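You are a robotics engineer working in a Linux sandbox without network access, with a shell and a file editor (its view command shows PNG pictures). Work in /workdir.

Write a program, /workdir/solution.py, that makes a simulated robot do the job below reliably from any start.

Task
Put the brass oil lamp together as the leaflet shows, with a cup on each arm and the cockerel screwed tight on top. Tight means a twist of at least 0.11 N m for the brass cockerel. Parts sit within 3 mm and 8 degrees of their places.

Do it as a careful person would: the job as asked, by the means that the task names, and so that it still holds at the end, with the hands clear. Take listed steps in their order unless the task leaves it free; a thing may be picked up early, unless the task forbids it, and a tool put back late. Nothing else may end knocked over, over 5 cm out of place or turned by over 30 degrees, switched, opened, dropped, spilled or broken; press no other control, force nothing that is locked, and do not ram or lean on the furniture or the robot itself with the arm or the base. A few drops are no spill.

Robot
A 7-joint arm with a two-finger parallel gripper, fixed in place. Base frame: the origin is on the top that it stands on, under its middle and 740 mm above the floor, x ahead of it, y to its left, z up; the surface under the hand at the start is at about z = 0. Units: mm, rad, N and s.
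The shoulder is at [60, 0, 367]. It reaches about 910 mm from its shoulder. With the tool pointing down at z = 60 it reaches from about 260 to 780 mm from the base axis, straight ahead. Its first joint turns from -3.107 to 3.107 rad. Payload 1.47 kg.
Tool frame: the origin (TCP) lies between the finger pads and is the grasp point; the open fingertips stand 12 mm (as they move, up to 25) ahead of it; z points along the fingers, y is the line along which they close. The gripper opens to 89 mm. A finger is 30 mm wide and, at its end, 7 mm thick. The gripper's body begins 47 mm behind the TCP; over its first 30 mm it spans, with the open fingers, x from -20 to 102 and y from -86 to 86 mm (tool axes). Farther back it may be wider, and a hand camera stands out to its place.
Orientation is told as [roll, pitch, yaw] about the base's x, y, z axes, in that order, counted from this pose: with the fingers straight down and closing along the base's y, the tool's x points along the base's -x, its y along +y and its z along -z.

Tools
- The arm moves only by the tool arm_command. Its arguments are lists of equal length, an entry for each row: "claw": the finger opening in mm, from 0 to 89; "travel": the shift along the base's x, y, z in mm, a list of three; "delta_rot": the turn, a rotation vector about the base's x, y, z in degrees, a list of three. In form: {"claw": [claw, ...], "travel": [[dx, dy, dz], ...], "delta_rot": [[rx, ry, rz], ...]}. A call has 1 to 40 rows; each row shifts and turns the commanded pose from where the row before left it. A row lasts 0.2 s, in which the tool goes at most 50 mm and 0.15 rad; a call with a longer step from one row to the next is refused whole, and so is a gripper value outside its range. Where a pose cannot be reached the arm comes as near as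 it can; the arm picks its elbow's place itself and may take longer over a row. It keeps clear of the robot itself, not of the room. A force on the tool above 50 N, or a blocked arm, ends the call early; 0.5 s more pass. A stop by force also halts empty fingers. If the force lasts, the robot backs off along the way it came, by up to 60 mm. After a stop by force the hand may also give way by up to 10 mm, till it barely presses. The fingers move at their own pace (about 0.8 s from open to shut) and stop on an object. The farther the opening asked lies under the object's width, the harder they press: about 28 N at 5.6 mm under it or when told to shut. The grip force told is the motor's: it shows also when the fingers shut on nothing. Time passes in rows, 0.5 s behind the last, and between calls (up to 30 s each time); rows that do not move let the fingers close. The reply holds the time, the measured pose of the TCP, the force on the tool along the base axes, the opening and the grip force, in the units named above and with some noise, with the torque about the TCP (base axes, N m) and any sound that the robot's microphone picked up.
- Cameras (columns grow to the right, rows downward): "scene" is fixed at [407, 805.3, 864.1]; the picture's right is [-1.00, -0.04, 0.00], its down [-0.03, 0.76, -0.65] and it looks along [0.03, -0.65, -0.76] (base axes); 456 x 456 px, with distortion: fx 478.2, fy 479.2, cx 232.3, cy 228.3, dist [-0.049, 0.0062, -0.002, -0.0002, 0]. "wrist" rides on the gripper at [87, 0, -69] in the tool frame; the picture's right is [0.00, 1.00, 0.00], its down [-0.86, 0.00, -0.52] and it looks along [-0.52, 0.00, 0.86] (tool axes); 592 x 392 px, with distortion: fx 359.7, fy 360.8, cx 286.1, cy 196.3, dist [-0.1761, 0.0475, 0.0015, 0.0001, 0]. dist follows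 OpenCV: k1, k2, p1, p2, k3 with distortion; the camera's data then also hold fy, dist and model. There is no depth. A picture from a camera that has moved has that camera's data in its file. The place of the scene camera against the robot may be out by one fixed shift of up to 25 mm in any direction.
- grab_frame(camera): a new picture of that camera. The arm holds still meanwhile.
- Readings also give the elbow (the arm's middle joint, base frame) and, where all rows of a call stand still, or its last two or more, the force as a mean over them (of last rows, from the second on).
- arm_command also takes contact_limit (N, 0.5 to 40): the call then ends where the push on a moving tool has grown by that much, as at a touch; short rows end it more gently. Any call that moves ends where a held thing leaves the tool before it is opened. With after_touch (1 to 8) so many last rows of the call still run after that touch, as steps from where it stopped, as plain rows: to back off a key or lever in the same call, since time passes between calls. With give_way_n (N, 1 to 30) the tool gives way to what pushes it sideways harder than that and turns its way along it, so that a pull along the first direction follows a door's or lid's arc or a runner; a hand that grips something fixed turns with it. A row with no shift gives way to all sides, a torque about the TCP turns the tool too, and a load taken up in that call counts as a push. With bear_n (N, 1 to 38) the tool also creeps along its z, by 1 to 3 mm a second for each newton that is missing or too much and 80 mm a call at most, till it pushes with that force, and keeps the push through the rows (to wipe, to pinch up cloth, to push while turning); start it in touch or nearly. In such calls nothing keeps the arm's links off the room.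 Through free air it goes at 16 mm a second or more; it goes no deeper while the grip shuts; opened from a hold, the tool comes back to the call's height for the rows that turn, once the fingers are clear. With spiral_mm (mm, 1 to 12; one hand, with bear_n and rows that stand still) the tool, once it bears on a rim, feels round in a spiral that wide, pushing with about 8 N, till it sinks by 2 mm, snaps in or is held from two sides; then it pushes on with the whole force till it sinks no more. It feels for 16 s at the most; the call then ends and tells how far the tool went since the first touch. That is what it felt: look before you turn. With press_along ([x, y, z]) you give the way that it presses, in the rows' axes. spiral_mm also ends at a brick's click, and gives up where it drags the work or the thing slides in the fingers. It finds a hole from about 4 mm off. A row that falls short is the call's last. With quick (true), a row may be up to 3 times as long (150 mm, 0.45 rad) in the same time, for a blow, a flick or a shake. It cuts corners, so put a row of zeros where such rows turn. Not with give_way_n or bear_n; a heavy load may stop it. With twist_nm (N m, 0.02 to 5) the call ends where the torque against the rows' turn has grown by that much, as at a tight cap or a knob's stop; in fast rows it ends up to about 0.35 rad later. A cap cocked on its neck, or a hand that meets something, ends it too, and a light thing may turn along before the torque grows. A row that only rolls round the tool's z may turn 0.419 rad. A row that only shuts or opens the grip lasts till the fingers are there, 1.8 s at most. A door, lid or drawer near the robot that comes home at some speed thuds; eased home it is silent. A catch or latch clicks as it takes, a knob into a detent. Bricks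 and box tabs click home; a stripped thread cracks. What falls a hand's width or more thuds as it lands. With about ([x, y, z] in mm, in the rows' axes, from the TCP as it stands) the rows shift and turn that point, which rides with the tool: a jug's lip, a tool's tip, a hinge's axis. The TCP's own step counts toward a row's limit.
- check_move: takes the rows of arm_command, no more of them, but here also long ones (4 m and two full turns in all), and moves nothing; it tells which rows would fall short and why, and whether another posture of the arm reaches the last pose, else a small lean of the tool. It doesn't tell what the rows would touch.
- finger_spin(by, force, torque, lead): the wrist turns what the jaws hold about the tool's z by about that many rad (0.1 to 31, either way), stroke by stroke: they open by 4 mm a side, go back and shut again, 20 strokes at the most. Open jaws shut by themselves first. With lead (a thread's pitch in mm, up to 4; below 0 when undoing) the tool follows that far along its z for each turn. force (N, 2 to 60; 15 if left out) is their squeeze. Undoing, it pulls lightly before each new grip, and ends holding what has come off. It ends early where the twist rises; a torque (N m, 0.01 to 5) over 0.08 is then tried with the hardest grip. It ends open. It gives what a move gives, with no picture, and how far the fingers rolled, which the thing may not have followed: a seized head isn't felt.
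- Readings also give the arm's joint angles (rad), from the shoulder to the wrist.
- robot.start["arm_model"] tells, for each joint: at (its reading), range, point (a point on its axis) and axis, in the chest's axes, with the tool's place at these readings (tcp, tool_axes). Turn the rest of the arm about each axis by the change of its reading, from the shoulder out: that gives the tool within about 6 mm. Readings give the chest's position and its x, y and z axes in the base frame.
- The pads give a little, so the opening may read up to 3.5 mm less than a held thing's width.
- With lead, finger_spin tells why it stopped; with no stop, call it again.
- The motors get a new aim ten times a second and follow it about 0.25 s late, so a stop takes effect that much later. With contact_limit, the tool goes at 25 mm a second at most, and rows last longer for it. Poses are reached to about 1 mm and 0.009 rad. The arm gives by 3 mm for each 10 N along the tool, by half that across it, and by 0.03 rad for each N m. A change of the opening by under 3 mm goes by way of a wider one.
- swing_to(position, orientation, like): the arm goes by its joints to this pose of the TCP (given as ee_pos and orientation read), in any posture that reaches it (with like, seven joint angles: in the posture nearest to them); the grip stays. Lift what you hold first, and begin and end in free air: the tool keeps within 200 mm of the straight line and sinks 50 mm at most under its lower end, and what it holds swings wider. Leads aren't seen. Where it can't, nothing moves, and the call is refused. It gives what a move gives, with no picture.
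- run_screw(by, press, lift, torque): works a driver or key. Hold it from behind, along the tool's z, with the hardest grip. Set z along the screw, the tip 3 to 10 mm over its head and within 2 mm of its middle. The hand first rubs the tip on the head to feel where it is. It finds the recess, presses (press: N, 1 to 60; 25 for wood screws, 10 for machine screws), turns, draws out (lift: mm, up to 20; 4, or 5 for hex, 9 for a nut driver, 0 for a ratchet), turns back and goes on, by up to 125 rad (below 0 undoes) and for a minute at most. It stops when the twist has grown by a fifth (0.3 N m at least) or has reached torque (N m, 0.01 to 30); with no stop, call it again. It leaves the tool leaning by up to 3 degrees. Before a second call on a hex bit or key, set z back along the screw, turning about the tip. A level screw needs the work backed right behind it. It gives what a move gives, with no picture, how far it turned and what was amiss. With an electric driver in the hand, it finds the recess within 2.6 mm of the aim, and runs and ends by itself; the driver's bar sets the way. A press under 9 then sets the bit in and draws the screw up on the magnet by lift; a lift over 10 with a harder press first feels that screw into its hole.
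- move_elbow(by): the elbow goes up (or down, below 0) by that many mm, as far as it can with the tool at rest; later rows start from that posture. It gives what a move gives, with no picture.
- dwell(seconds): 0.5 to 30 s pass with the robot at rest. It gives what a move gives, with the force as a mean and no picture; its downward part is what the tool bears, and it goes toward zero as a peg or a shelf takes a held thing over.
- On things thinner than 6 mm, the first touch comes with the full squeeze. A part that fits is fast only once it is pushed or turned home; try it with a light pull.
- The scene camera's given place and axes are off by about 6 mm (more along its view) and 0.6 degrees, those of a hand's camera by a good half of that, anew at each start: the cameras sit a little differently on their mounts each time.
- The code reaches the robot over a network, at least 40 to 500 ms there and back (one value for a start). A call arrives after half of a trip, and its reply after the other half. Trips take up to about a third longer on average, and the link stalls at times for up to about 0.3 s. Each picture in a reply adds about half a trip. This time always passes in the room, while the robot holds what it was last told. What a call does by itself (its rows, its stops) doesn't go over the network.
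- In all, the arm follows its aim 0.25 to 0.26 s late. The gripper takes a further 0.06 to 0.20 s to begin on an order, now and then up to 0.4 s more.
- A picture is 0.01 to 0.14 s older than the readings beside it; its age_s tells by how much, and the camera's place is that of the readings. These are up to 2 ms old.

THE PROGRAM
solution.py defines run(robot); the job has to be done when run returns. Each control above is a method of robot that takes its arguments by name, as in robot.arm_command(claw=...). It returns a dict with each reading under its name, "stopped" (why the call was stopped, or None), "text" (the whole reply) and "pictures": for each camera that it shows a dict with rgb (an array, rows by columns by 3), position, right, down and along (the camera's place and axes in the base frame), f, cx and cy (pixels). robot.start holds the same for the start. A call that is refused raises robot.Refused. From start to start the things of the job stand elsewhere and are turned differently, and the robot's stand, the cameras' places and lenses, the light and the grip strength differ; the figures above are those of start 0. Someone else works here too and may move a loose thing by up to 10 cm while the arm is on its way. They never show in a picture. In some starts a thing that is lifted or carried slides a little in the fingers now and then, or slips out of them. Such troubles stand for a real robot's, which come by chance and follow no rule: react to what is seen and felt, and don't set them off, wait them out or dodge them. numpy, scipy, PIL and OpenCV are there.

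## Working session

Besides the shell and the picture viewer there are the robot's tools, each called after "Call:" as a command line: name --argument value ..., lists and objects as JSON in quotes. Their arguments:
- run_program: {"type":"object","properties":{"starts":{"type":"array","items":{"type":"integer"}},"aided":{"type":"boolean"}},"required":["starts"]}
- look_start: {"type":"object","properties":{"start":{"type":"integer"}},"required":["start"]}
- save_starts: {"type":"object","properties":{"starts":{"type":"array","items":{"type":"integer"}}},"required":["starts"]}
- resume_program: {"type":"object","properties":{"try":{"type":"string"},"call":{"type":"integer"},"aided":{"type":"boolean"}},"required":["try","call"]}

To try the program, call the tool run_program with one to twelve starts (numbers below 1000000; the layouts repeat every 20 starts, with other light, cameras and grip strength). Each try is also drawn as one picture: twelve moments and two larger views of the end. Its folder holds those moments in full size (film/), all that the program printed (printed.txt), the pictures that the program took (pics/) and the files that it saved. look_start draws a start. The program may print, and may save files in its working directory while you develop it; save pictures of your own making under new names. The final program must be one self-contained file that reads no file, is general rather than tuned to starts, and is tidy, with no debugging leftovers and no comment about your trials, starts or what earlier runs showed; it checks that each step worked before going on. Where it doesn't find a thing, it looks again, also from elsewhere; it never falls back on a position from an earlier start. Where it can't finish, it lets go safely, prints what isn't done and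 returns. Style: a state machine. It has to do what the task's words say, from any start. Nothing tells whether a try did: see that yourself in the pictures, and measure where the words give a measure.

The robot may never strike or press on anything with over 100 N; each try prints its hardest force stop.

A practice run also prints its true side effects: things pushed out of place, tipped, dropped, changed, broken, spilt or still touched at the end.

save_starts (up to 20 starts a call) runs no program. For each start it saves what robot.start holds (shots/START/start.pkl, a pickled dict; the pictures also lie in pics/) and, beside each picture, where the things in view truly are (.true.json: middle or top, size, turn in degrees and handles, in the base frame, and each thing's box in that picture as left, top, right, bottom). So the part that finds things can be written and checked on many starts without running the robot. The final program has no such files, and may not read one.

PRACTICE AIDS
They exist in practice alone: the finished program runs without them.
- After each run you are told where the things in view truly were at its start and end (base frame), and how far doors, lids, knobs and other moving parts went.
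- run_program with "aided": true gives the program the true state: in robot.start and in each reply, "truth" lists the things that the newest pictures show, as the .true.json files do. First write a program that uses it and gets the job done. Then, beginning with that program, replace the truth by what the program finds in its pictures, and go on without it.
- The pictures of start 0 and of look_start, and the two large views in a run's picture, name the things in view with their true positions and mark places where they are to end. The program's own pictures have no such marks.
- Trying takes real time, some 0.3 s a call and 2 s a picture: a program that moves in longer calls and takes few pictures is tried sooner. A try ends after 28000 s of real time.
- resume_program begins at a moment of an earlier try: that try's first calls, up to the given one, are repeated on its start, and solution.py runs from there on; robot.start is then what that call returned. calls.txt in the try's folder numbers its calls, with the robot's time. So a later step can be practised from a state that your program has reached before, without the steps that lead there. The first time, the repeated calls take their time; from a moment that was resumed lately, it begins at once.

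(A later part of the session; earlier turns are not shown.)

```bash
cd /workdir && cat src/c_arm.py
```

```text
# ---------------------------------------------------------------- kinematics and room

class Chain:
    """The arm's kinematics, for many postures at once."""

    def __init__(self, start):
        model, chest = start["arm_model"], np.array(start["chest position"])
        self.zero, self.limits = np.array(model["at"]), np.array(model["range"])
        self.pivots, self.axes = np.array(model["point"]) + chest, np.array(model["axis"])
        self.axes /= norm(self.axes)[:, None]
        self.cross = np.array([np.cross(np.eye(3), axis) for axis in self.axes])
        self.tool = pose(model["tcp"] + chest, Rotation.from_matrix(np.transpose(model["tool_axes"])).as_rotvec())
        self.shoulder = self.pivots[1]

    def forward(self, Q):
        """Tool poses, and a point and an axis of each joint."""
        turns = np.atleast_2d(Q) - self.zero
        R, t = np.tile(np.eye(3), (len(turns), 1, 1)), np.zeros((len(turns), 3))
        pivots, axes = [], []
        for angle, pivot, axis, K in zip(turns.T[:, :, None, None], self.pivots, self.axes, self.cross):
            pivots.append(R @ pivot + t)
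            axes.append(R @ axis)
            R = R @ (np.eye(3) + np.sin(angle) * K + (1 - np.cos(angle)) * K @ K)
            t = pivots[-1] - R @ pivot
        T = np.tile(np.eye(4), (len(turns), 1, 1))
        T[:, :3, :3], T[:, :3, 3] = R, t
        return T @ self.tool, np.stack(pivots, 1), np.stack(axes, 1)

    @staticmethod
    def jacobian(T, pivots, axes):
        return np.concatenate([np.cross(axes, T[:, None, :3, 3] - pivots) / 300, axes], 2).transpose(0, 2, 1)

    def solve(self, goals, Q, ease=0):
        """Postures near Q for the tool poses, and which of them are good: on target and not contorted.
        For ease steps they also drift away from joint limits and towards a raised elbow."""
        Q = np.array(Q, float)
        low, high = self.limits.T
        for step in range(ease + 10):
            T, pivots, axes = self.forward(Q)
            miss = np.c_[(goals[:, :3, 3] - T[:, :3, 3]) / 300, turn_between(T, goals)]
            J = self.jacobian(T, pivots, axes)
            solver = J.transpose(0, 2, 1) @ np.linalg.inv(J @ J.transpose(0, 2, 1) + 3e-4 * np.eye(6))
            wish = np.zeros_like(Q)
            if step < ease:
                wish += 1.5 * ((low + 0.55 - Q).clip(0) - (Q - high + 0.55).clip(0))
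                wish[:, 2] -= 0.12 * Q[:, 2]
            change = wish + (solver @ (miss[..., None] - J @ wish[..., None]))[..., 0]
            Q = (Q + change / np.maximum(1, np.abs(change).max(1, keepdims=True) / 0.4)).clip(low + 0.06, high - 0.06)
        return Q, (norm(miss) < 0.003) & (Q[:, 1] > -1.05) & (np.abs(Q[:, 4]) < 2.1) & (Q[:, 5] > 0.05)

    def strain(self, Q):
        """How awkward postures are: near joint limits or a singularity, folded, or with the elbow aside."""
        T, pivots, axes = self.forward(Q)
        slack = np.minimum(Q - self.limits[:, 0], self.limits[:, 1] - Q)
        agility = np.linalg.svd(self.jacobian(T, pivots, axes), compute_uv=False)[:, -1]
        reach, elbow = (pivots[:, k, :2] - self.shoulder[:2] for k in (4, 3))
        aside = np.abs(reach[:, 0] * elbow[:, 1] - reach[:, 1] * elbow[:, 0]) / np.maximum(norm(reach), 1)
        return (3 * ((1 - slack / 0.4).clip(0) ** 2).sum(1) + 5 * (1 - agility / 0.2).clip(0) ** 2
                + 4 * (Q[:, 5] - 2.0).clip(0) + aside / 300)


# Balls that cover the forearm: how far back from the wrist, how far aside along the sixth joint's axis, radius.
FOREARM = np.array([(300, 0, 62), (250, 0, 58), (200, 0, 54), (150, 0, 52), (110, 30, 50), (60, 65, 48), (0, 70, 50),
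                    (0, 0, 54)], float)


def robot_stand():
    """Points on the robot's own plate, which overhangs the table, and on its base column and pole."""
    x, y = np.linspace(-130, 135, 40), np.linspace(-130, 205, 49)
    points = [grid(x[::3], y[::3], (70, 100)), grid(x, y[[0, -1]], (70, 85, 100)), grid(x[[0, -1]], y, (70, 85, 100))]
    for x, y, radius, top in ((60, 0, 72, 440), (-105, 175, 35, 900)):
        a, z = grid(np.arange(0, 6.2, 0.5), np.arange(100, top, 25)).T
        points.append(np.c_[x + radius * np.cos(a), y + radius * np.sin(a), z])
    return np.vstack(points)


class Room:
    """What the arm must keep clear of."""

    def __init__(self, chain):
        self.chain = chain
        self.things = []
        self.leaflet = None
        self.clutter = np.zeros((0, 3))
        self.fixed = robot_stand()
        self.fence = None
        self.floor = 0.0

    def furnish(self, clutter):
        """Adds the leaflet and clutter, and fences off the wall behind the leaflet and both ends of the work."""
        leaflet = self.leaflet
        self.clutter = np.unique(np.vstack([self.clutter, clutter]).round(), axis=0)
        x, up = grid(np.linspace(-1, 1, 22) * (LEAFLET_WIDTH / 2 + 8), np.linspace(0, 1, 15)).T
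        sheet = np.c_[x, up * LEAFLET_DEPTH - 6, up * LEAFLET_HEIGHT + 4]
        self.fixed = np.vstack([robot_stand(), apply(leaflet, sheet), self.clutter])
        along = [apply(inverse(leaflet), t.position)[0] + side for t in self.things for side in (-140, 140)]
        along += [apply(inverse(leaflet), (0, 0, 0))[0] + side for side in (-200, 200)]
        along += [-LEAFLET_WIDTH / 2, LEAFLET_WIDTH / 2]
        self.fence = (min(along), max(along), LEAFLET_DEPTH + 45)

    def avoid(self, place, radius, top):
        """Keeps the arm out of an upright cylinder until the room is next furnished."""
        self.fixed = np.vstack([self.fixed, place + skin(turned([(radius, 0), (radius, top), (0, top)]), 12.0)])

    def obstacles(self, skip=()):
        return cKDTree(np.vstack([self.fixed] + [apply(t.T, SKINS[t.kind]) for t in self.things
                                                 if t.where != "hand" and t not in skip]), balanced_tree=False)

    def gaps(self, Q, opening, obstacles, load=None):
        """For each posture, the room to spare round the fingers, the hand, the arm and a load (thing, grip)."""
        fingers, body = finger_boxes(opening), body_boxes(opening)
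        boxes = np.vstack([fingers, body])
        margins = np.r_[np.full(len(fingers), 2.0), np.full(len(body), 7.0)]
        centres, halves, corners = boxes.mean(1), np.ptp(boxes, axis=1) / 2, box_corners(boxes)
        radii = np.r_[95, 55, FOREARM[:, 2]]
        for T, pivots, axes in zip(*self.chain.forward(Q)):
            hand = apply(T, corners)
            balls = np.vstack([pivots[3], pivots[5:].mean(0), pivots[4] - FOREARM[:, :2] @ axes[4:6]])
            gap = [25.0, (hand[..., 2].min(1) - margins).min() - self.floor, (balls[:, 2] - radii).min(),
                   (obstacles.query(balls, distance_upper_bound=120)[0] - radii).min()]
            if self.fence:
                x, y, _ = apply(inverse(self.leaflet), np.vstack([hand.reshape(-1, 3), balls])).T
                size = np.r_[np.zeros(len(x) - len(radii)), radii - 15]
                gap.append(np.min([x - self.fence[0], self.fence[1] - x, self.fence[2] - y] - size) + 10)
            local = (obstacles.data[obstacles.data[:, 2] > hand[..., 2].min() - 32] - T[:3, 3]) @ T[:3, :3]
            near = local[(np.abs(local - (28, 0, -135)) < (115, 120, 190)).all(1)]
            if len(near):
                gap.append((norm((np.abs(near[:, None] - centres) - halves).clip(0)) - margins).min())
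            if load:
                body = apply(T @ load[1], SKINS[load[0].kind][::3])
                gap += [obstacles.query(body, distance_upper_bound=30)[0].min() - 4, body[:, 2].min()]
            yield min(gap)

    def is_clear(self, Q, opening, obstacles, spare, load=None):
        Q = np.atleast_2d(Q)
        coarse_first = np.argsort(np.arange(len(Q)) % 4, kind="stable")
        return all(gap >= spare for gap in self.gaps(Q[coarse_first], opening, obstacles, load))

    def can_lift(self, thing, shift):
        """Whether a thing comes away along a straight line without nearing anything."""
        obstacles, body = self.obstacles([thing]), apply(thing.T, SKINS[thing.kind])
        gaps = [obstacles.query(body + step, distance_upper_bound=20)[0].min()
                for step in np.linspace(0 * shift, shift, 12)]
        return min(gaps) > min(gaps[0] - 1, 10)


# ---------------------------------------------------------------- moving

class Arm:
    """Plans and makes moves, and keeps the newest readings."""

    CAMERA = np.array([86.7, 0.0, -69.3])
    SPARE = 14.0

    def __init__(self, robot):
        self.robot, self.reading = robot, robot.start
        self.chain = Chain(robot.start)
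        self.room = Room(self.chain)
        self.claw = 89.0
        self.load = self.haven = None
        self.trail, self.refused = [], []
        picture = robot.start["pictures"]["wrist"]
        self.offset = picture["position"] - apply(self.T, self.CAMERA)
        self.mount = inverse(self.T) @ View(picture, offset=self.offset).stated

    @property
    def T(self):
        T = pose(self.reading["ee_pos"], Rotation.from_euler("xyz", self.reading["orientation"]).as_rotvec())
        T[:3, :3] = T[:3, :3] @ FINGERS_DOWN
        return T

    @property
    def q(self):
        return np.array(self.reading["joint angles"])

    @property
    def opening(self):
        return self.reading["width"]

    def call(self, name, **arguments):
        """Runs a control of the robot and returns why it stopped early, if it did."""
        try:
            self.reading = getattr(self.robot, name)(**arguments)
        except self.robot.Refused as refusal:
            raise NoWay(f"{name} was refused: {refusal}") from None
        if self.load and self.claw == 0 and self.opening < 4:
            raise Slipped()
        return self.reading["stopped"]

    def rows(self, shift=(0, 0, 0), turn=(0, 0, 0), count=1, rest=0):
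        """The rows of an even move, followed by some that stand still."""
        still = [[0.0, 0.0, 0.0]] * rest
        return dict(claw=[float(self.claw)] * (count + rest),
                    travel=[(np.array(shift) / count).tolist()] * count + still,
                    delta_rot=[(np.degrees(turn) / count).tolist()] * count + still)

    def line(self, T, pace=25.0, rest=0, **options):
        """Moves straight to a pose, at pace mm a row."""
        shift, turn = T[:3, 3] - self.T[:3, 3], turn_between(self.T, T)
        count = int(max(min(norm(shift) / pace, 38), norm(turn) / 0.1)) + 1
        return self.call("arm_command", **self.rows(shift, turn, count, rest), **options)

    def back_off(self):
        """Goes straight back to the place in free air where the last travel ended."""
        if self.haven is not None:
            self.line(pose(self.haven - self.T[:3, 3]) @ self.T, pace=12)

    def grip(self, claw):
        self.claw = float(np.clip(claw, 0, 89))
        self.call("arm_command", **self.rows())

    def swing(self, T, like):
        angles = Rotation.from_matrix(T[:3, :3] @ FINGERS_DOWN).as_euler("xyz")
        stopped = self.call("swing_to", position=T[:3, 3].tolist(), orientation=angles.tolist(), like=like.tolist())
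        if stopped:
            raise Trouble(f"a swing was stopped: {stopped}")

    def settle(self, T, within):
        """Brings the tool exactly to a pose close by."""
        aim = T.copy()
        for attempt in range(3):
            miss = T[:3, 3] - self.T[:3, 3]
            if norm(miss[:2]) < within and abs(miss[2]) < 1.5 and norm(turn_between(self.T, T)) < 0.008:
                return
            if attempt:
                aim[:3, 3] += 0.5 * miss
            self.swing(aim, self.q)

    def picture(self):
        view = View(self.robot.grab_frame(camera="wrist")["pictures"]["wrist"], self.T, self.opening, self.offset)
        view.tool = view.stated @ inverse(self.mount)
        return view

    def postures(self, paths, costs, opening, skip=(), load=None):
        """Yields (cost, number of the path, posture at its start), best first, for paths that can be followed.
        A path is a pose in free air and the pose that is reached from it along a straight line."""
        if not paths:
            return
        starts, ends = (np.array(poses) for poses in zip(*paths))
        seeds = np.array([[-a, -0.1, a, 2.1, 0, 1.0, roll] for a in (0, 0.9, -0.9) for roll in (-2, 0, 2)])
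        which = np.repeat(np.arange(len(paths)), len(seeds))
        Q = np.tile(seeds, (len(paths), 1))
        Q[:, 0] += bearing((ends[which, :3, 3] - 200 * ends[which, :3, 2] - self.chain.shoulder).T)
        Q, good = self.chain.solve(ends[which], Q, ease=30)
        good[np.setdiff1d(np.arange(len(Q)), np.unique(np.c_[which, np.round(Q / 0.3)], axis=0,
                                                       return_index=True)[1])] = False
        which, track = which[good], [Q[good]]
        if not len(which):
            return
        good = np.ones(len(which), bool)
        steps = int(norm(ends[:, :3, 3] - starts[:, :3, 3]).max() / 20) + 1
        for share in np.linspace(0, 1, steps + 1)[1:]:
            Q, reached = self.chain.solve(ends[which] + share * (starts[which] - ends[which]), track[-1])
            good &= reached & (np.abs(Q - track[-1]).max(1) < 0.3)
            track.append(Q)
        total = (np.array(costs)[which] + np.max([self.chain.strain(Q) for Q in track], 0)
                 + 0.12 * norm((track[-1] - self.q) * [1, 1, 1, 1, 1, 1, 0.5]))
        track = np.stack(track, 1)
        near, everything = self.room.obstacles(skip), self.room.obstacles()
        arriving = opening if load else self.opening
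        for k in np.argsort(total):
            if (good[k] and total[k] < 9 and self.room.is_clear(track[k], opening, near, 0)
                    and self.room.is_clear(track[k, -1], arriving, everything, self.SPARE + 2, load)):
                yield total[k], which[k], track[k, -1]

    def stations(self, goal):
        """Postures to pass through on the way to a goal: round both ends, on arcs at several heights,
        and back along the way that the arm came."""
        ends = self.chain.forward([self.q, goal])[0]
        poses, seeds = [], []
        for T, q in zip(ends, (self.q, goal)):
            for shift in (-80 * T[:3, 2], -160 * T[:3, 2], (80, 0, 50), (-80, 0, 50), (0, 80, 50), (0, -80, 50)):
                poses.append(pose(shift) @ T)
                seeds.append(q)
        between = np.linspace(self.q, goal, int(np.abs(goal - self.q).max() / 0.5) + 3)
        headings = [heading_of(T) for T in self.chain.forward(between)[0]]
        polar = np.linspace(*[(norm(d[:2]), bearing(d), T[2, 3], tilt_of(T))
                              for T in ends for d in [T[:3, 3] - self.chain.shoulder]], len(between))
        for height, out in itertools.product((170, 250, 330, 410), (0, 90, -110)):
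            for (r, a, z, tilt), heading, q in zip(polar, headings, between):
                place = self.chain.shoulder[:2] + (r + out) * np.array([np.cos(a), np.sin(a)])
                poses.append(tool_pose((*place, max(z, height)), heading, tilt))
                seeds.append(q)
        Q, good = self.chain.solve(np.array(poses), seeds)
        Q = np.unique(np.vstack([between[1:-1], Q[good], *self.trail]), axis=0)
        return Q[[not self.was_refused(q) for q in Q]]

    def was_refused(self, q):
        return any(norm((q - other)[:6]) < 0.25 for other in self.refused)

    def route(self, goal):
        """Postures that lead clear of everything to a goal, with a load kept about level."""
        obstacles = self.room.obstacles()
        spare = min(self.SPARE, *(g - 1 for g in self.room.gaps([self.q], self.opening, obstacles, self.load)))

        def direct(a, b):
            Q = np.linspace(a, b, int(np.abs(b - a).max() / 0.04) + 3)
            T = self.chain.forward(Q)[0]
            places, tips = T[:, :3, 3], T[:, 2, :3]
            return (norm(places - np.linspace(places[0], places[-1], len(Q))).max() < 110
                    and places[:, 2].min() > min(places[[0, -1], 2]) - 25
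                    and (not self.load or norm(tips - np.linspace(tips[0], tips[-1], len(Q))).max() < 0.4)
                    and self.room.is_clear(Q, self.opening, obstacles, spare if a is here else self.SPARE, self.load))

        here = self.q
        if direct(here, goal):
            return [goal]
        nodes = self.stations(goal)
        free = np.array(list(self.room.gaps(nodes, self.opening, obstacles, self.load))) > self.SPARE + 2
        nodes = [here, goal, *nodes[free]]
        apart = norm(np.array(nodes)[:, None] - np.array(nodes))
        lengths, passed = 0.5 + apart + 0.2 * apart ** 2, set()
        for _ in range(150):
            way = [1]
            before = dijkstra(lengths, indices=0, return_predecessors=True)[1]
            while way[0] > 0:
                way.insert(0, before[way[0]])
            if way[0] < 0:
                break
            legs = list(zip(way, way[1:]))
            for a, b in [legs[-1]] + legs[:-1]:
                if (a, b) not in passed and not direct(nodes[a], nodes[b]):
                    lengths[a, b] = 0
                    break
                passed.add((a, b))
            else:
                return [nodes[k] for k in way[1:]]
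        return None

    def travel(self, options):
        """Goes to the first of some (tag, pose, posture) that there is a way to, and returns its tag."""
        self.haven, self.refused = None, []
        for tag, T, goal in itertools.islice(options, 10):
            while not self.was_refused(goal) and len(self.refused) < 8 and (way := self.route(goal)):
                self.trail = self.trail[-4:] + [self.q] + way[:-1]
                for q in way:
                    try:
                        self.swing(T if q is goal else self.chain.forward(q)[0][0], q)
                    except NoWay:
                        self.refused.append(q)
                        break
                else:
                    if norm(self.T[:3, 3] - T[:3, 3]) < 6:
                        self.haven = T[:3, 3]
                        return tag
                    self.refused.append(goal)
        raise NoWay("no clear way")

    def aim_at(self, target, distance, headings, tilts, cost):
        """Takes the camera to look at a point, from the handiest of the given sides."""
        poses, costs = [], []
        for (rank, tilt), heading in itertools.product(enumerate(tilts), headings):
            T = tool_pose((0, 0, 0), heading, tilt)
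            poses.append(pose(target - apply(T @ self.mount, (0, -0.1 * distance, distance))) @ T)
            costs.append(0.5 * rank + cost(heading))
        found = self.postures([(T, T) for T in poses], costs, self.opening, load=self.load)
        self.travel((None, poses[k], q) for _, k, q in found)
```

```bash
cd /workdir && sed -n 1,330p src/d_job.py
```

```text
# ---------------------------------------------------------------- the job

# How far a part may be from where it is thought to be, as shifts and turns.
STANDING = np.array([10.0, 10.0, 0.2, 0.002, 0.002, 0.2])
LYING = np.array([10.0, 10.0, 1.0, 0.04, 0.04, 0.2])
ON_LAMP = np.array([1.0, 1.0, 2.0, 0.01, 0.01, 0.2])
ALL_ROUND = deg(np.arange(0, 360, 15))


class Hold:
    """A way to hold a part: its width between the pads, the tool's tilt against its axis, and the point of the pads
    (tool x, and back from their end) that lies on that axis at a height. A grip is its pose in the tool frame."""

    def __init__(self, width, tilt, x, height, headings=ALL_ROUND, back=0.0, slack=20.0):
        self.width, self.opening, self.height = width, width + slack, height
        self.tilt = tilt  #dbg
        T = tool_pose((0, 0, 0), 0.0, deg(tilt))
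        T[:3, 3] = height * UP - apply(T, (x, 0, fingertip(width) - back))
        self.grips = [inverse(spin(heading) @ T) for heading in headings]


# Parts are held deep between the pads, and aslant if they go far down the rod, so that the rod passes the hand.
# The steep holds are for parts that have fallen over.
HOLDS = {
    "pan": [Hold(26, t, 12 * np.sign(t), 7.5) for t in (40, 38, -40, 20, 0, -20)],
    "column": [Hold(28, t, t / 5, 45) for t in (40, 37, -40, 20, 0, -20, -55)]
    + [Hold(38, t, 0, 21, back=8) for t in (-55, -70, -85, 70, -145)],
    "branch": [Hold(27.4, t, x, height, ARM_ANGLES + turn) for t, x, height, turn in (
        (35, 16.2, 11.3, 0), (-35, -16.2, 11.3, np.pi), (35, 5.2, 17, np.pi), (-35, -5.2, 17, 0), (0, 8, 8, 0),
        (0, -8, 8, np.pi))],
    "bead": [Hold(32, t, 11 * np.tanh(t / 22), 5) for t in (15, 0, 30, -15, -30, -45)]
    + [Hold(33, t, 0, 19.5, back=8) for t in (-50, -65, -80, 50, 65)],
    "cockerel": [Hold(10, t, t / 5, 30, deg([0, 180])) for t in (0, 20, -20, 35, -40, -55)]
    + [Hold(29.6, t, 11 * np.tanh(t / 22), 5, deg([18, -18, 162, 198])) for t in (0, 25, -25, -45)]
    + [Hold(29.6, t, 0, 10, deg([90, -90]), back=8, slack=36) for t in (-85, -75, -95)],
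    "cup": [Hold(46, t, t / 5, 15) for t in (15, 0, 30, -15, -30, 40, -45, -55)]
    + [Hold(23.7, t, 10, 10) for t in (-145, -160)],
}
NUT_HOLD = Hold(29.6, 0, 0, 5.5, deg([0, 180]), slack=36)
HOVER = 24.0
SCREWED = 190.0
TIGHT = 0.24
LAST_ROLL = 1.3
PATIENCE = 14

State = Enum("State", "SURVEY SEARCH CALIBRATE CHOOSE MEASURE PICK CARRY LOWER RELEASE VERIFY SCREW INSPECT "
                      "DROPPED RECOVER PUT_DOWN GIVE_UP FINISH")


def depth_of(kind):
    """How far a part goes down its rod or peg."""
    return PEG_TOP - PEG_FOOT if kind == "cup" else ROD_TOP - SEAT[kind]


def leeway(thing):
    return ON_LAMP if thing.where == "lamp" else STANDING if thing.upright else LYING


class Job:
    """The state machine: each state is the method of its name, and returns the next state."""

    def __init__(self, robot):
        self.arm, self.eye = Arm(robot), Eye()
        self.room = self.arm.room
        self.things = self.room.things
        self.foot = self.part = self.hold = self.seat = self.likeness = None
        self.centre, self.lost_at = work_centre(robot.start), None
        self.views, self.homes = [], []
        self.misses = Counter()
        self.early = self.tight = False
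        self.setbacks = 0

    def run(self, state=State.SURVEY):
        while state is not State.FINISH:
            checkpoint(self, state)  #dbg
            dbg(state.name, self.part.kind if self.part else "", self.arm.reading["clock"])  #dbg
            try:
                state = getattr(self, state.name.lower())()
            except Slipped:
                print(f"The {self.part.kind} slipped from the fingers.")
                dbg("SLIPPED", self.arm.T[:3, 3], self.arm.reading["text"].splitlines()[-1][:60])  #dbg
                self.arm.load = None
                state = State.RELEASE if state is State.LOWER else State.DROPPED
            except Trouble as trouble:
                print(f"{state.name}: {trouble}")
                dbg("TROUBLE", trouble)  #dbg
                self.setbacks += 1
                state = State.RECOVER if self.setbacks <= PATIENCE else State.GIVE_UP

    # ------------------------------------------------------------ what is known

    def seated(self):
        return [t for t in self.things if t.where == "lamp"]

    def loose(self):
        return [t for t in self.things if t.where == "table" and t is not self.foot]

    def besides(self, thing):
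        return [t for t in self.things if t is not thing]

    def missing(self):
        return list((Counter(PARTS) - Counter(t.kind for t in self.things)).elements())

    def named(self, kind):
        return next(t for t in self.things if t.kind == kind)

    def lamp(self, without=None):
        """The foot with all that is on it, as one thing."""
        on_foot = [apply(inverse(self.foot.T) @ t.T, p) for t in self.seated() if t is not without for p in t.pieces]
        return Thing("foot", self.foot.T, pieces=SHAPES["foot"] + on_foot)

    def add(self, thing):
        if thing.kind == "foot":
            for part in self.seated():
                part.T = pose(thing.position - self.foot.position) @ part.T
            self.foot = thing
        self.things.append(thing)

    def lose(self, thing):
        """Forgets a thing that is not where it was, and the loose things near it, which it may have pushed."""
        print(f"Looking for the {thing.kind}.")
        self.lost_at = thing.position * [1, 1, 0]
        near = [t for t in self.loose() if norm(t.position - self.lost_at) < 120 + thing.radius]
        self.things[:] = [t for t in self.besides(thing) if t not in near]
        self.setbacks += 1
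        return State.SEARCH

    # ------------------------------------------------------------ looking

    def look(self):
        return self.eye.correct(self.arm.picture())

    def look_round(self, target, distance, tilts, count=2):
        """Pictures of a point from sides that lie across each other."""
        used, views = [], []

        def repeats(heading):
            return sum(3 * np.cos(heading - u) ** 2 + 0.5 * np.cos(heading - u) for u in used) / max(len(used), 1)

        for _ in range(count):
            self.arm.aim_at(target, distance, ALL_ROUND, deg(tilts), repeats)
            used.append(heading_of(self.arm.T))
            views.append(self.look())
        return views

    def unknown(self, views):
        """For each view, the pixels in which no new part is to be looked for."""
        sheet = leaflet_sheet(self.room.leaflet, 5)
        return [self.eye.blocked(view, self.things) | view.fingers(14) | view.mask([sheet]) for view in views]

    def identify(self, views):
        """Adds those missing parts whose outlines the views show. Once things have been handled, they may lie."""
        models = []
        for kind in dict.fromkeys(self.missing()):
            rests = [0, *RESTS.get(kind, [])] if self.setbacks else [0]
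            models += [self.lamp()] if kind == "foot" and self.foot else [Thing(kind, toppled(a)).settle() for a in rests]
        guesses = guess_parts(views, self.unknown(views), models)
        while guesses:
            lead, first = guesses[0]
            rivals = [g for g in guesses if norm((g[1].middle - first.middle)[:2]) < 25 and g[0] > lead - 0.12]
            guesses, found = [g for g in guesses if g not in rivals], []
            for match, thing in rivals:
                if thing.kind in self.missing() and all(
                        norm((thing.middle - t.middle)[:2]) > 0.5 * (thing.radius + t.radius) for t in self.things):
                    share, length = copy(self.eye).fit([thing], views, leeway(thing), self.things,
                                                       calibrate=not self.eye.calibrated)
                    dbg("  guess", thing.kind, thing.position, np.degrees(lean(thing.T)).round(), round(match, 2), share, length)  #dbg
                    if share[0] > 0.55 and length[0] > 70:
                        found.append((match + share[0], Thing(thing.kind, thing.T).settle()))
            if found:
                self.add(max(found, key=lambda f: f[0])[1])
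        if self.things and not self.eye.calibrated:
            self.eye.fit(self.things, self.views, STANDING, calibrate=True)
        self.room.furnish(find_clutter(views, self.unknown(views), self.centre))

    def refit(self, thing, reach):
        """A thing as the newest views show it, tried at other turns too if it fits poorly, and how well it fits."""
        best = (0.0, thing)
        for angle in sorted(thing.spins, key=lambda a: abs(wrap(a))):
            trial = thing.spun(angle)
            share, _ = self.eye.fit([trial], self.views, leeway(thing), self.besides(thing), reach)
            best = max(best, (share[0], trial), key=lambda b: b[0])
            if best[0] > 0.7:
                break
        return best[1], best[0]

    def sits(self, part):
        """Whether a part is seen in its place on the lamp, if need be at a second look."""
        for again in (False, True):
            if again:
                self.views = self.look_round(part.middle, 230, (20, 35, 5, -10), 3)
            seen, share = self.refit(part, reach=4)
            dbg(part.kind, np.array([share]), seen.position - self.foot.position, np.degrees(turn_between(part.T, seen.T)))  #dbg
            if share > 0.4 and norm(seen.position - part.position) < 4 and lean(seen.T) < deg(8):
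                if part.kind == "branch":
                    part.T = seen.T
                elif part.kind == "cockerel":
                    part.T = raised(pose(self.foot.position), seen.position[2]) @ spin(bearing(seen.T[:2, 0]))
                    self.tight &= part.position[2] < SCREWED + 3
                return True
        return False

    def follow_load(self):
        """Takes a picture and measures in it how far the part has slid in the fingers."""
        view, grip = self.look(), self.likeness.grip
        slide = self.likeness.slide(view)
        d = inverse(grip) @ slide @ grip  #dbg
        dbg("in hand", self.arm.opening, d[:3, 3], np.degrees(turn_between(np.eye(4), d)).round(1), round(self.likeness.score, 2))  #dbg
        self.arm.load = self.part, slide @ grip
        self.part.T = view.tool @ slide @ grip
        return view

    # ------------------------------------------------------------ planning

    def seats(self, kind):
        """The free places on the lamp for a part of this kind."""
        if kind != "cup":
            return [self.foot.position + SEAT[kind] * UP]
        pegs = [apply(self.named("branch").T @ spin(a), (PEG_RADIUS, 0, PEG_FOOT)) for a in ARM_ANGLES]
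        return [p for p in pegs if all(norm(t.position - p) > 25 for t in self.seated())]

    def spots(self, part):
        """Free places on the table, between those where the parts stood; the handiest first."""
        places = np.array([(a + b) / 2 for a, b in itertools.combinations_with_replacement(self.homes, 2)])
        points = self.room.obstacles([part]).data
        room = cKDTree(points[points[:, 2] < 200, :2]).query(places[:, :2])[0] - max(part.radius, part.height / 2)
        awkward = np.abs(norm((places - self.arm.chain.shoulder)[:, :2]) - 430) - 2 * np.minimum(room, 110)
        return [places[k] for k in np.argsort(awkward) if room[k] > 12]

    def placings(self, part, hold, grip, goals, depth):
        """Yields (the part's pose, tool pose over it, posture) for the ways to lower a part so held to a goal."""
        paths = [(raised(end, depth + HOVER), end) for end in goals @ inverse(grip)]
        for _, k, q in self.arm.postures(paths, np.zeros(len(paths)), hold.opening, [part], (part, grip)):
            yield goals[k], paths[k][0], q

    def onto_lamp(self, part, hold, grip):
        goals = [pose(seat) @ spin(a) for seat in self.seats(part.kind) for a in ALL_ROUND]
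        return self.placings(part, hold, grip, goals, depth_of(part.kind))

    def onto_table(self, part, hold, grip):
        """The ways to stand a part on the table, and after them those to lay it down."""
        spots = self.spots(part)[:12]
        for angle, k in itertools.product(deg([0, 100, -100]), range(0, len(spots), 4)):
            rest = part.at(pose(turn=angle * grip[1, :3])).settle()
            goals = [pose(spot - rest.middle * [1, 1, 0]) @ rest.spun(a).T for spot in spots[k:k + 4] for a in ALL_ROUND]
            yield from itertools.islice(self.placings(part, hold, grip, goals, 15), 4)

    def takings(self, part, hold):
        """Yields (cost, tool pose at the part, tool pose over it, posture) for the ways to get a hold:
        from straight above, from higher up, or along the fingers."""
        lift = part.corners[:, 2].max() + 35 - apply(part.T, hold.height * UP)[2]
        ends = [end for end in part.T @ inverse(hold.grips) if abs(end[2, 1]) < 0.14 and end[2, 2] < -0.5]
        paths = [(pose(lift * way) @ end, end) for end in ends for way in (UP, 2.2 * UP, end[:3, 2] / end[2, 2])]
        for cost, k, q in self.arm.postures(paths, [0, 0.5, 1] * len(ends), hold.opening, [part]):
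            over, end = paths[k]
            if self.room.can_lift(part, (over - end)[:3, 3]):
                yield cost, end, over, q

    def can_take(self, part):
        return any(next(self.takings(part, hold), None) for hold in HOLDS[part.kind])

    def cut_off_by(self, part):
        """A loose part that can be taken now, but no longer with this one on the lamp, however it sits there."""
        known = list(self.things)
        placed = [part.at(pose(seat) @ spin(a)) for seat in self.seats(part.kind)
                  for a in SPINS.get(part.kind, [0])[::3]]
        for later in self.loose():
            if later is not part:
                self.things[:] = self.besides(part) + placed
                cut_off = not self.can_take(later)
                self.things[:] = known
                if cut_off and self.can_take(later):
                    return later
        return None

    def pickings(self, part):
        """Yields ((hold, tool pose at the part, whether that hold serves for the lamp), tool pose over it, posture).
        Easy ways come first, and last those that only serve to bring the part to a handier spot."""
        holds = HOLDS[part.kind]
        first = self.misses[part.kind] % len(holds)
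        later = []
        for hold in holds[first:] + holds[:first]:
            ways = list(itertools.islice(self.takings(part, hold), 2))
            serves = bool(ways and not self.early and next(self.onto_lamp(part, hold, hold.grips[0]), None))
            for cost, end, over, q in ways:
                if serves and cost < 1.8:
                    yield (hold, end, True), over, q
                else:
                    later.append((cost + 4 * (not serves), ((hold, end, serves), over, q)))
        yield from (option for _, option in sorted(later, key=lambda o: o[0]))

    # ------------------------------------------------------------ handling

    def rise(self, height):
        """Takes the hand straight up, as far as that goes, until all of it is above a height, and opens it."""
        arm = self.arm
        lowest = apply(arm.T, box_corners(np.vstack([finger_boxes(89), body_boxes(89)])))[..., 2].min()
        if lowest < height:
            arm.line(raised(arm.T, height - lowest), pace=30)
        if arm.claw < 89:
            arm.grip(89)

    def close_on(self, hold):
        """Shuts the fingers and tells whether they have found the width of a hold."""
        self.arm.grip(0)
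        dbg("width", self.arm.opening, self.arm.reading["grip_force"], self.arm.reading["ft_force"], self.arm.reading["ft_torque"])  #dbg
        return -4.5 < self.arm.opening - hold.width < 2.5

    def let_go(self, where):
        self.part.T, self.part.where, self.arm.load = self.seat, where, None
        self.arm.grip(self.hold.opening)

    def height(self):
        """How far the held part is above its seat."""
        return (self.arm.T @ self.arm.load[1])[2, 3] - self.seat[2, 3]

    def over_seat(self, height):
        """The tool's pose with the held part so high above its seat."""
        return raised(self.seat, height) @ inverse(self.arm.load[1])

    def sink(self):
        """Lowers the held part on its rod or peg, and tells whether it came to rest where it should."""
        arm, depth = self.arm, depth_of(self.part.kind)
        nudges = [{}, {"spiral_mm": 4}, {}]
        for _ in range(16):
            before = self.height()
            if before > max(depth - 4, 4):
                aim, pace, limit = depth - 7, 2, 4
            elif before > 8:
                aim, pace, limit = max(before - 40, 5), 5, 7
```

```bash
cd /workdir && sed -n 330,640p src/d_job.py
```

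```text
                aim, pace, limit = max(before - 40, 5), 5, 7
            else:
                aim, pace, limit = -5, 1.5, 5
            stopped = arm.line(self.over_seat(aim), pace, rest=1, contact_limit=limit)
            dbg(" ", stopped and stopped[:18], arm.T[:3, 3] - self.over_seat(0)[:3, 3], arm.reading["ft_force"])  #dbg
            if not stopped and aim < -3:
                return False
            if stopped and self.height() < 2:
                return True
            if before - self.height() < 1:
                self.follow_load()
                if self.height() < 2:
                    return True
                if not nudges:
                    return False
                arm.call("arm_command", **arm.rows(rest=7), bear_n=6, press_along=[0, 0, -1], **nudges.pop(0))
                dbg("  nudge", arm.T[:3, 3] - self.over_seat(0)[:3, 3], arm.reading["ft_force"], arm.reading["text"].splitlines()[-1])  #dbg
                if self.height() < before - 2:
                    self.seat[:2, 3] = (arm.T @ arm.load[1])[:2, 3]
                if self.height() < 2:
                    return True
        return False

    def twist(self, angle, pace, torque):
        """Turns the tool clockwise, pressing lightly, until the twist has grown by torque.
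        Returns how far it went and why it stopped early."""
        arm, before = self.arm, heading_of(self.arm.T)
        rows = arm.rows(turn=-angle * UP, count=int(angle / pace) + 1, rest=1)
        stopped = arm.call("arm_command", **rows, bear_n=5, twist_nm=torque)
        dbg(" ", stopped and stopped[:40], arm.T[:3, 3] - self.seat[:3, 3], arm.reading["ft_force"], arm.reading["ft_torque"], arm.q[6])  #dbg
        if "crack" in arm.reading["text"]:
            print("The thread cracked.")
        return angle / 2 + wrap(before - heading_of(arm.T) - angle / 2), stopped or ""

    def stroke(self, roll):
        """Screws on from a roll of the wrist until the cockerel is tight or the wrist can go no farther.
        Returns the roll that was reached."""
        for _ in range(3):
            turn, stopped = self.twist(LAST_ROLL - roll, 0.12, TIGHT / 2)
            roll += turn
            if "torque" in stopped:
                turn, stopped = self.twist(0.4, 0.03, TIGHT)
                roll += turn
                self.tight = "torque" in stopped
            if stopped or roll > LAST_ROLL - 0.3:
                break
        return roll

    # ------------------------------------------------------------ states: finding the parts

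    def survey(self):
        """Looks all round from high above the work, for the leaflet and the parts."""
        arm = self.arm
        self.rise(400)
        self.views = []
        for turn in deg(np.arange(30, 360, 60)):
            T = tool_pose(self.centre + 430 * UP, bearing(self.centre - arm.chain.shoulder) + turn, deg(-5))
            with suppress(NoWay):
                arm.travel((None, T, q) for _, _, q in arm.postures([(T, T)], [0], arm.opening))
                self.views.append(self.look())
        if not self.views:
            raise NoWay("no clear way to look at the table")
        if self.room.leaflet is None:
            self.room.leaflet = find_leaflet(self.views, self.centre)
        dbg("leaflet", self.room.leaflet[:2, 3], len(self.views))  #dbg
        self.identify(self.views)
        return State.CHOOSE

    def search(self):
        """Looks for what is missing: where it was lost, then along the table. Failing that, all is surveyed anew."""
        places = [] if self.lost_at is None else [self.lost_at]
        places += [self.centre + x * self.room.leaflet[:3, 0] for x in (280, -280, 0, 520, -520)]
        self.lost_at = None
        for place in places:
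            self.room.floor = 265.0 if "foot" in self.missing() else 80.0
            self.rise(self.room.floor + 25)
            with suppress(NoWay):
                views = self.look_round(place, 300 + 0.6 * self.room.floor, (-10, 5, -25, 20), 3)
                self.views += views
                self.identify(views)
            if not self.missing():
                return State.CHOOSE
        print(f"Not found: {', '.join(self.missing())}.")
        self.things[:] = [t for t in self.things if t not in self.loose()]
        self.setbacks += PATIENCE / 2
        return State.SURVEY if self.setbacks <= PATIENCE else State.GIVE_UP

    def calibrate(self):
        """Measures the foot from four sides, and with it the camera's error on its mount."""
        used = []
        for height, distance, tilts in ((60, 290, (20, 10, 0)), (110, 270, (35, 25, 10)), (50, 270, (-5, 5, 15)),
                                        (120, 260, (30, 20, 10))):
            self.arm.aim_at(self.foot.position + height * UP, distance, ALL_ROUND, deg(tilts),
                            lambda h: sum(2.5 * max(0, 1 - abs(wrap(h - u)) / 1.7) for u in used))
            used.append(heading_of(self.arm.T))
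            self.views.append(self.look())
        for reach in (5, 2):
            self.eye.fit(self.things, self.views, STANDING, reach=reach, calibrate=True)
            self.eye.calibrated = True
            for thing in self.things:
                thing.settle()
        dbg(self.eye.error * [1, 1, 1, 57, 57, 57], "; ".join(f"{t.kind} {t.position[:2]}" for t in self.things))  #dbg
        if not self.eye.sees(self.foot, self.views[-1], self.loose()):
            self.eye.calibrated, self.views = False, []
            return self.lose(self.foot)
        self.homes = [t.position.copy() for t in self.things]
        return State.CHOOSE

    # ------------------------------------------------------------ states: one part after the other

    def choose(self):
        """Takes the leaflet's next step, but first moves any part that this step would put out of reach."""
        if self.setbacks > PATIENCE:
            return State.GIVE_UP
        if self.missing():
            return State.SEARCH
        self.room.floor = 0.0
        if not self.eye.calibrated:
            return State.CALIBRATE
        if self.named("cockerel").where == "lamp" and not self.tight:
            self.part = self.named("cockerel")
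            return State.SCREW
        waiting = sorted(self.loose(), key=lambda t: (PARTS.index(t.kind), -abs(norm(t.position) - 480)))
        if not waiting:
            return State.INSPECT
        self.part = self.cut_off_by(waiting[0]) or waiting[0]
        self.early = self.part is not waiting[0]
        return State.MEASURE

    def measure(self):
        """Measures the next part from close by."""
        part = self.part
        self.views = self.look_round(part.middle, 170 + 1.5 * part.radius, (5, -10, 20, -25, 35), 3 - part.upright)
        seen, share = self.refit(part, reach=6)
        dbg(np.array([share]), seen.position, np.degrees(lean(seen.T)).round(1))  #dbg
        part.T = seen.settle().T
        return State.PICK if share > 0.55 else self.lose(part)

    def pick(self):
        """Takes the part, after a last look from above it and another from between the fingers."""
        arm, part, others = self.arm, self.part, self.besides(self.part)
        self.hold, end, serves = arm.travel(self.pickings(part))
        grip = inverse(end) @ part.T
        self.views.append(self.look())
        if not self.eye.sees(part, self.views[-1], others):
            return self.lose(part)
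        self.eye.fit([part], self.views, leeway(part), others, reach=2)
        dbg(part.position, (self.hold.width, self.hold.tilt), "heading", np.degrees([heading_of(end), tilt_of(end)]).round(), serves, arm.q)  #dbg
        end = part.settle().T @ inverse(grip)
        arm.grip(self.hold.opening)
        arm.line(end, pace=5, rest=1, contact_limit=5)
        dbg(arm.reading["stopped"], arm.T[:3, 3] - end[:3, 3])  #dbg
        there = self.eye.sees(part, self.look(), others, within=5)
        if not (there and norm(arm.T[:3, 3] - end[:3, 3]) < 3 and self.close_on(self.hold)):
            self.misses[part.kind] += there
            arm.grip(self.hold.opening)
            arm.back_off()
            return self.lose(part)
        view = self.look()
        grip = inverse(view.tool) @ part.T
        grip[1, 3] -= apply(grip, self.hold.height * UP)[1]
        part.T, part.where, arm.load = view.tool @ grip, "hand", (part, grip)
        self.likeness = Likeness(part, view)
        arm.back_off()
        self.follow_load()
        return State.CARRY if serves else State.PUT_DOWN

    def carry(self):
        """Brings the part over its seat, and checks that the lamp is still there."""
        self.seat = self.arm.travel(self.onto_lamp(self.part, self.hold, self.arm.load[1]))
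        dbg("over", self.seat[:3, 3], self.arm.opening, np.degrees(heading_of(self.arm.T)).round(), self.arm.q)  #dbg
        if self.eye.sees(self.lamp(), self.follow_load(), self.loose() + [self.part], within=4):
            return State.LOWER
        self.room.avoid(self.foot.position, 170, ROD_TOP)
        self.lose(self.foot)
        return State.PUT_DOWN

    def lower(self):
        """Lines the part up with its rod or peg and slides it down."""
        arm, depth = self.arm, depth_of(self.part.kind)
        arm.line(self.over_seat(depth + 5), pace=5, contact_limit=5)
        arm.settle(self.over_seat(depth + 5), within=0.6)
        if not self.sink():
            raise Trouble(f"the {self.part.kind} does not go to its seat")
        return State.RELEASE

    def release(self):
        """Lets go of the part on the lamp and draws the hand straight up."""
        arm, part = self.arm, self.part
        self.let_go("lamp")
        arm.line(raised(arm.T, max(depth_of(part.kind), part.height) + 30), pace=10)
        arm.grip(89)
        return State.VERIFY

    def verify(self):
        """Measures the lamp anew, and checks that the last part sits on it."""
        part, foot = self.part, self.foot
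        self.views = self.look_round(foot.position + 120 * UP, 260, (30, 20, 10, -5))
        lamp = self.lamp(without=part)
        share, _ = self.eye.fit([lamp], self.views, STANDING * [1, 1, 1, 1, 1, 0.01], self.loose() + [part], reach=4)
        shift = (lamp.position - foot.position) * [1, 1, 0]
        dbg("lamp", share, lamp.position, shift)  #dbg
        if share[0] < 0.45:
            return self.lose(foot)
        for thing in [foot, *self.seated()]:
            thing.T = pose(shift * (0.5 if norm(shift) < 1.5 else 1)) @ thing.T
        for thing in self.seated():
            if (thing is part or thing.kind == "branch") and not self.sits(thing):
                return self.lose(thing)
        return State.CHOOSE

    def screw(self):
        """Takes the cockerel by its nut from straight above and turns it, half a turn a grip, until it is tight."""
        arm, bird, grip = self.arm, self.part, NUT_HOLD.grips[0]
        self.seat = raised(pose(self.foot.position), SCREWED)
        self.setbacks += 1
        paths = [(raised(end, 75), end) for end in bird.T @ inverse(NUT_HOLD.grips)]
        ways = sorted(arm.postures(paths, [0, 0], NUT_HOLD.opening, [bird]), key=lambda way: abs(way[2][6] + 0.7))
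        end = arm.travel((paths[k][1], paths[k][0], q) for _, k, q in ways)
        arm.grip(NUT_HOLD.opening)
        arm.line(end, pace=5, rest=1, contact_limit=5)
        posture = arm.q
        for _ in range(24):
            if posture[6] < LAST_ROLL - 0.2:
                arm.settle(end, within=0.5)
                if not self.close_on(NUT_HOLD):
                    raise Trouble("the fingers did not close on the cockerel's nut")
                held = inverse(arm.T) @ bird.T
                posture[6] = self.stroke(posture[6])
                turned = arm.T @ held
                height = np.clip(turned[2, 3], SCREWED, SEAT["cockerel"]) - SCREWED
                bird.T = raised(self.seat, height) @ spin(bearing(turned[:2, 0]))
                arm.grip(NUT_HOLD.opening)
            if self.tight or posture[6] < 0.2:
                break
            posture[6] -= np.pi
            end = pose(bird.position) @ spin(heading_of(arm.T) + np.pi) @ inverse(grip)
            arm.swing(end, posture)
        dbg("screwed", self.tight, bird.position - self.seat[:3, 3])  #dbg
        arm.back_off()
        arm.grip(89)
        return State.VERIFY

    def inspect(self):
        """Checks that every part sits on the lamp, and takes the hand clear."""
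        self.views = self.look_round(self.foot.position + 130 * UP, 280, (30, 20, 10, -5), 3)
        for thing in self.seated():
            if not self.sits(thing):
                return self.lose(thing)
        if not self.tight:
            return State.CHOOSE
        self.rise(330)
        print("The lamp is assembled.")
        return State.FINISH

    # ------------------------------------------------------------ states: when something has gone wrong

    def dropped(self):
        """Takes the hand away from where it lost its part."""
        self.part.T = pose(self.arm.T[:3, 3])
        state = self.lose(self.part)
        self.arm.back_off()
        return state

    def recover(self):
        """Backs away as the hand came, and puts down what it holds."""
        arm = self.arm
        if not arm.load:
            arm.grip(arm.opening + 20)
        arm.back_off()
        if arm.load:
            self.follow_load()
            return State.PUT_DOWN
        self.rise(290)
        return State.SURVEY if self.room.leaflet is None else State.CHOOSE

    def put_down(self):
        """Sets the held part on a free spot of the table."""
        arm, part = self.arm, self.part
        self.seat = arm.travel(self.onto_table(part, self.hold, arm.load[1]))
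        self.follow_load()
        arm.line(self.over_seat(8), pace=5, contact_limit=5)
        arm.line(self.over_seat(-6), pace=1.5, contact_limit=4)
        self.let_go("table")
        self.rise(part.corners[:, 2].max() + 30)
        self.setbacks += 0.5
        return State.CHOOSE if part.upright else self.lose(part)

    def give_up(self):
        """Lets go safely, takes the hand clear and says what is not done."""
        arm = self.arm
        if arm.load:
            with suppress(Trouble, Slipped):
                arm.back_off()
                self.put_down()
        with suppress(Trouble, Slipped):
            if arm.load:
                arm.line(raised(arm.T, -arm.T[2, 3]), pace=5, contact_limit=4)
        arm.load = None
        with suppress(Trouble):
            arm.grip(arm.opening + 20)
            self.rise(330)
        undone = list((Counter(PARTS[1:]) - Counter(t.kind for t in self.seated())).elements())
        print(f"Not on the lamp: {', '.join(undone) or 'nothing'}.")
        print("The cockerel is tight." if self.tight else "The cockerel is not screwed tight.")
        return State.FINISH


def run(robot):
    Job(robot).run()
```

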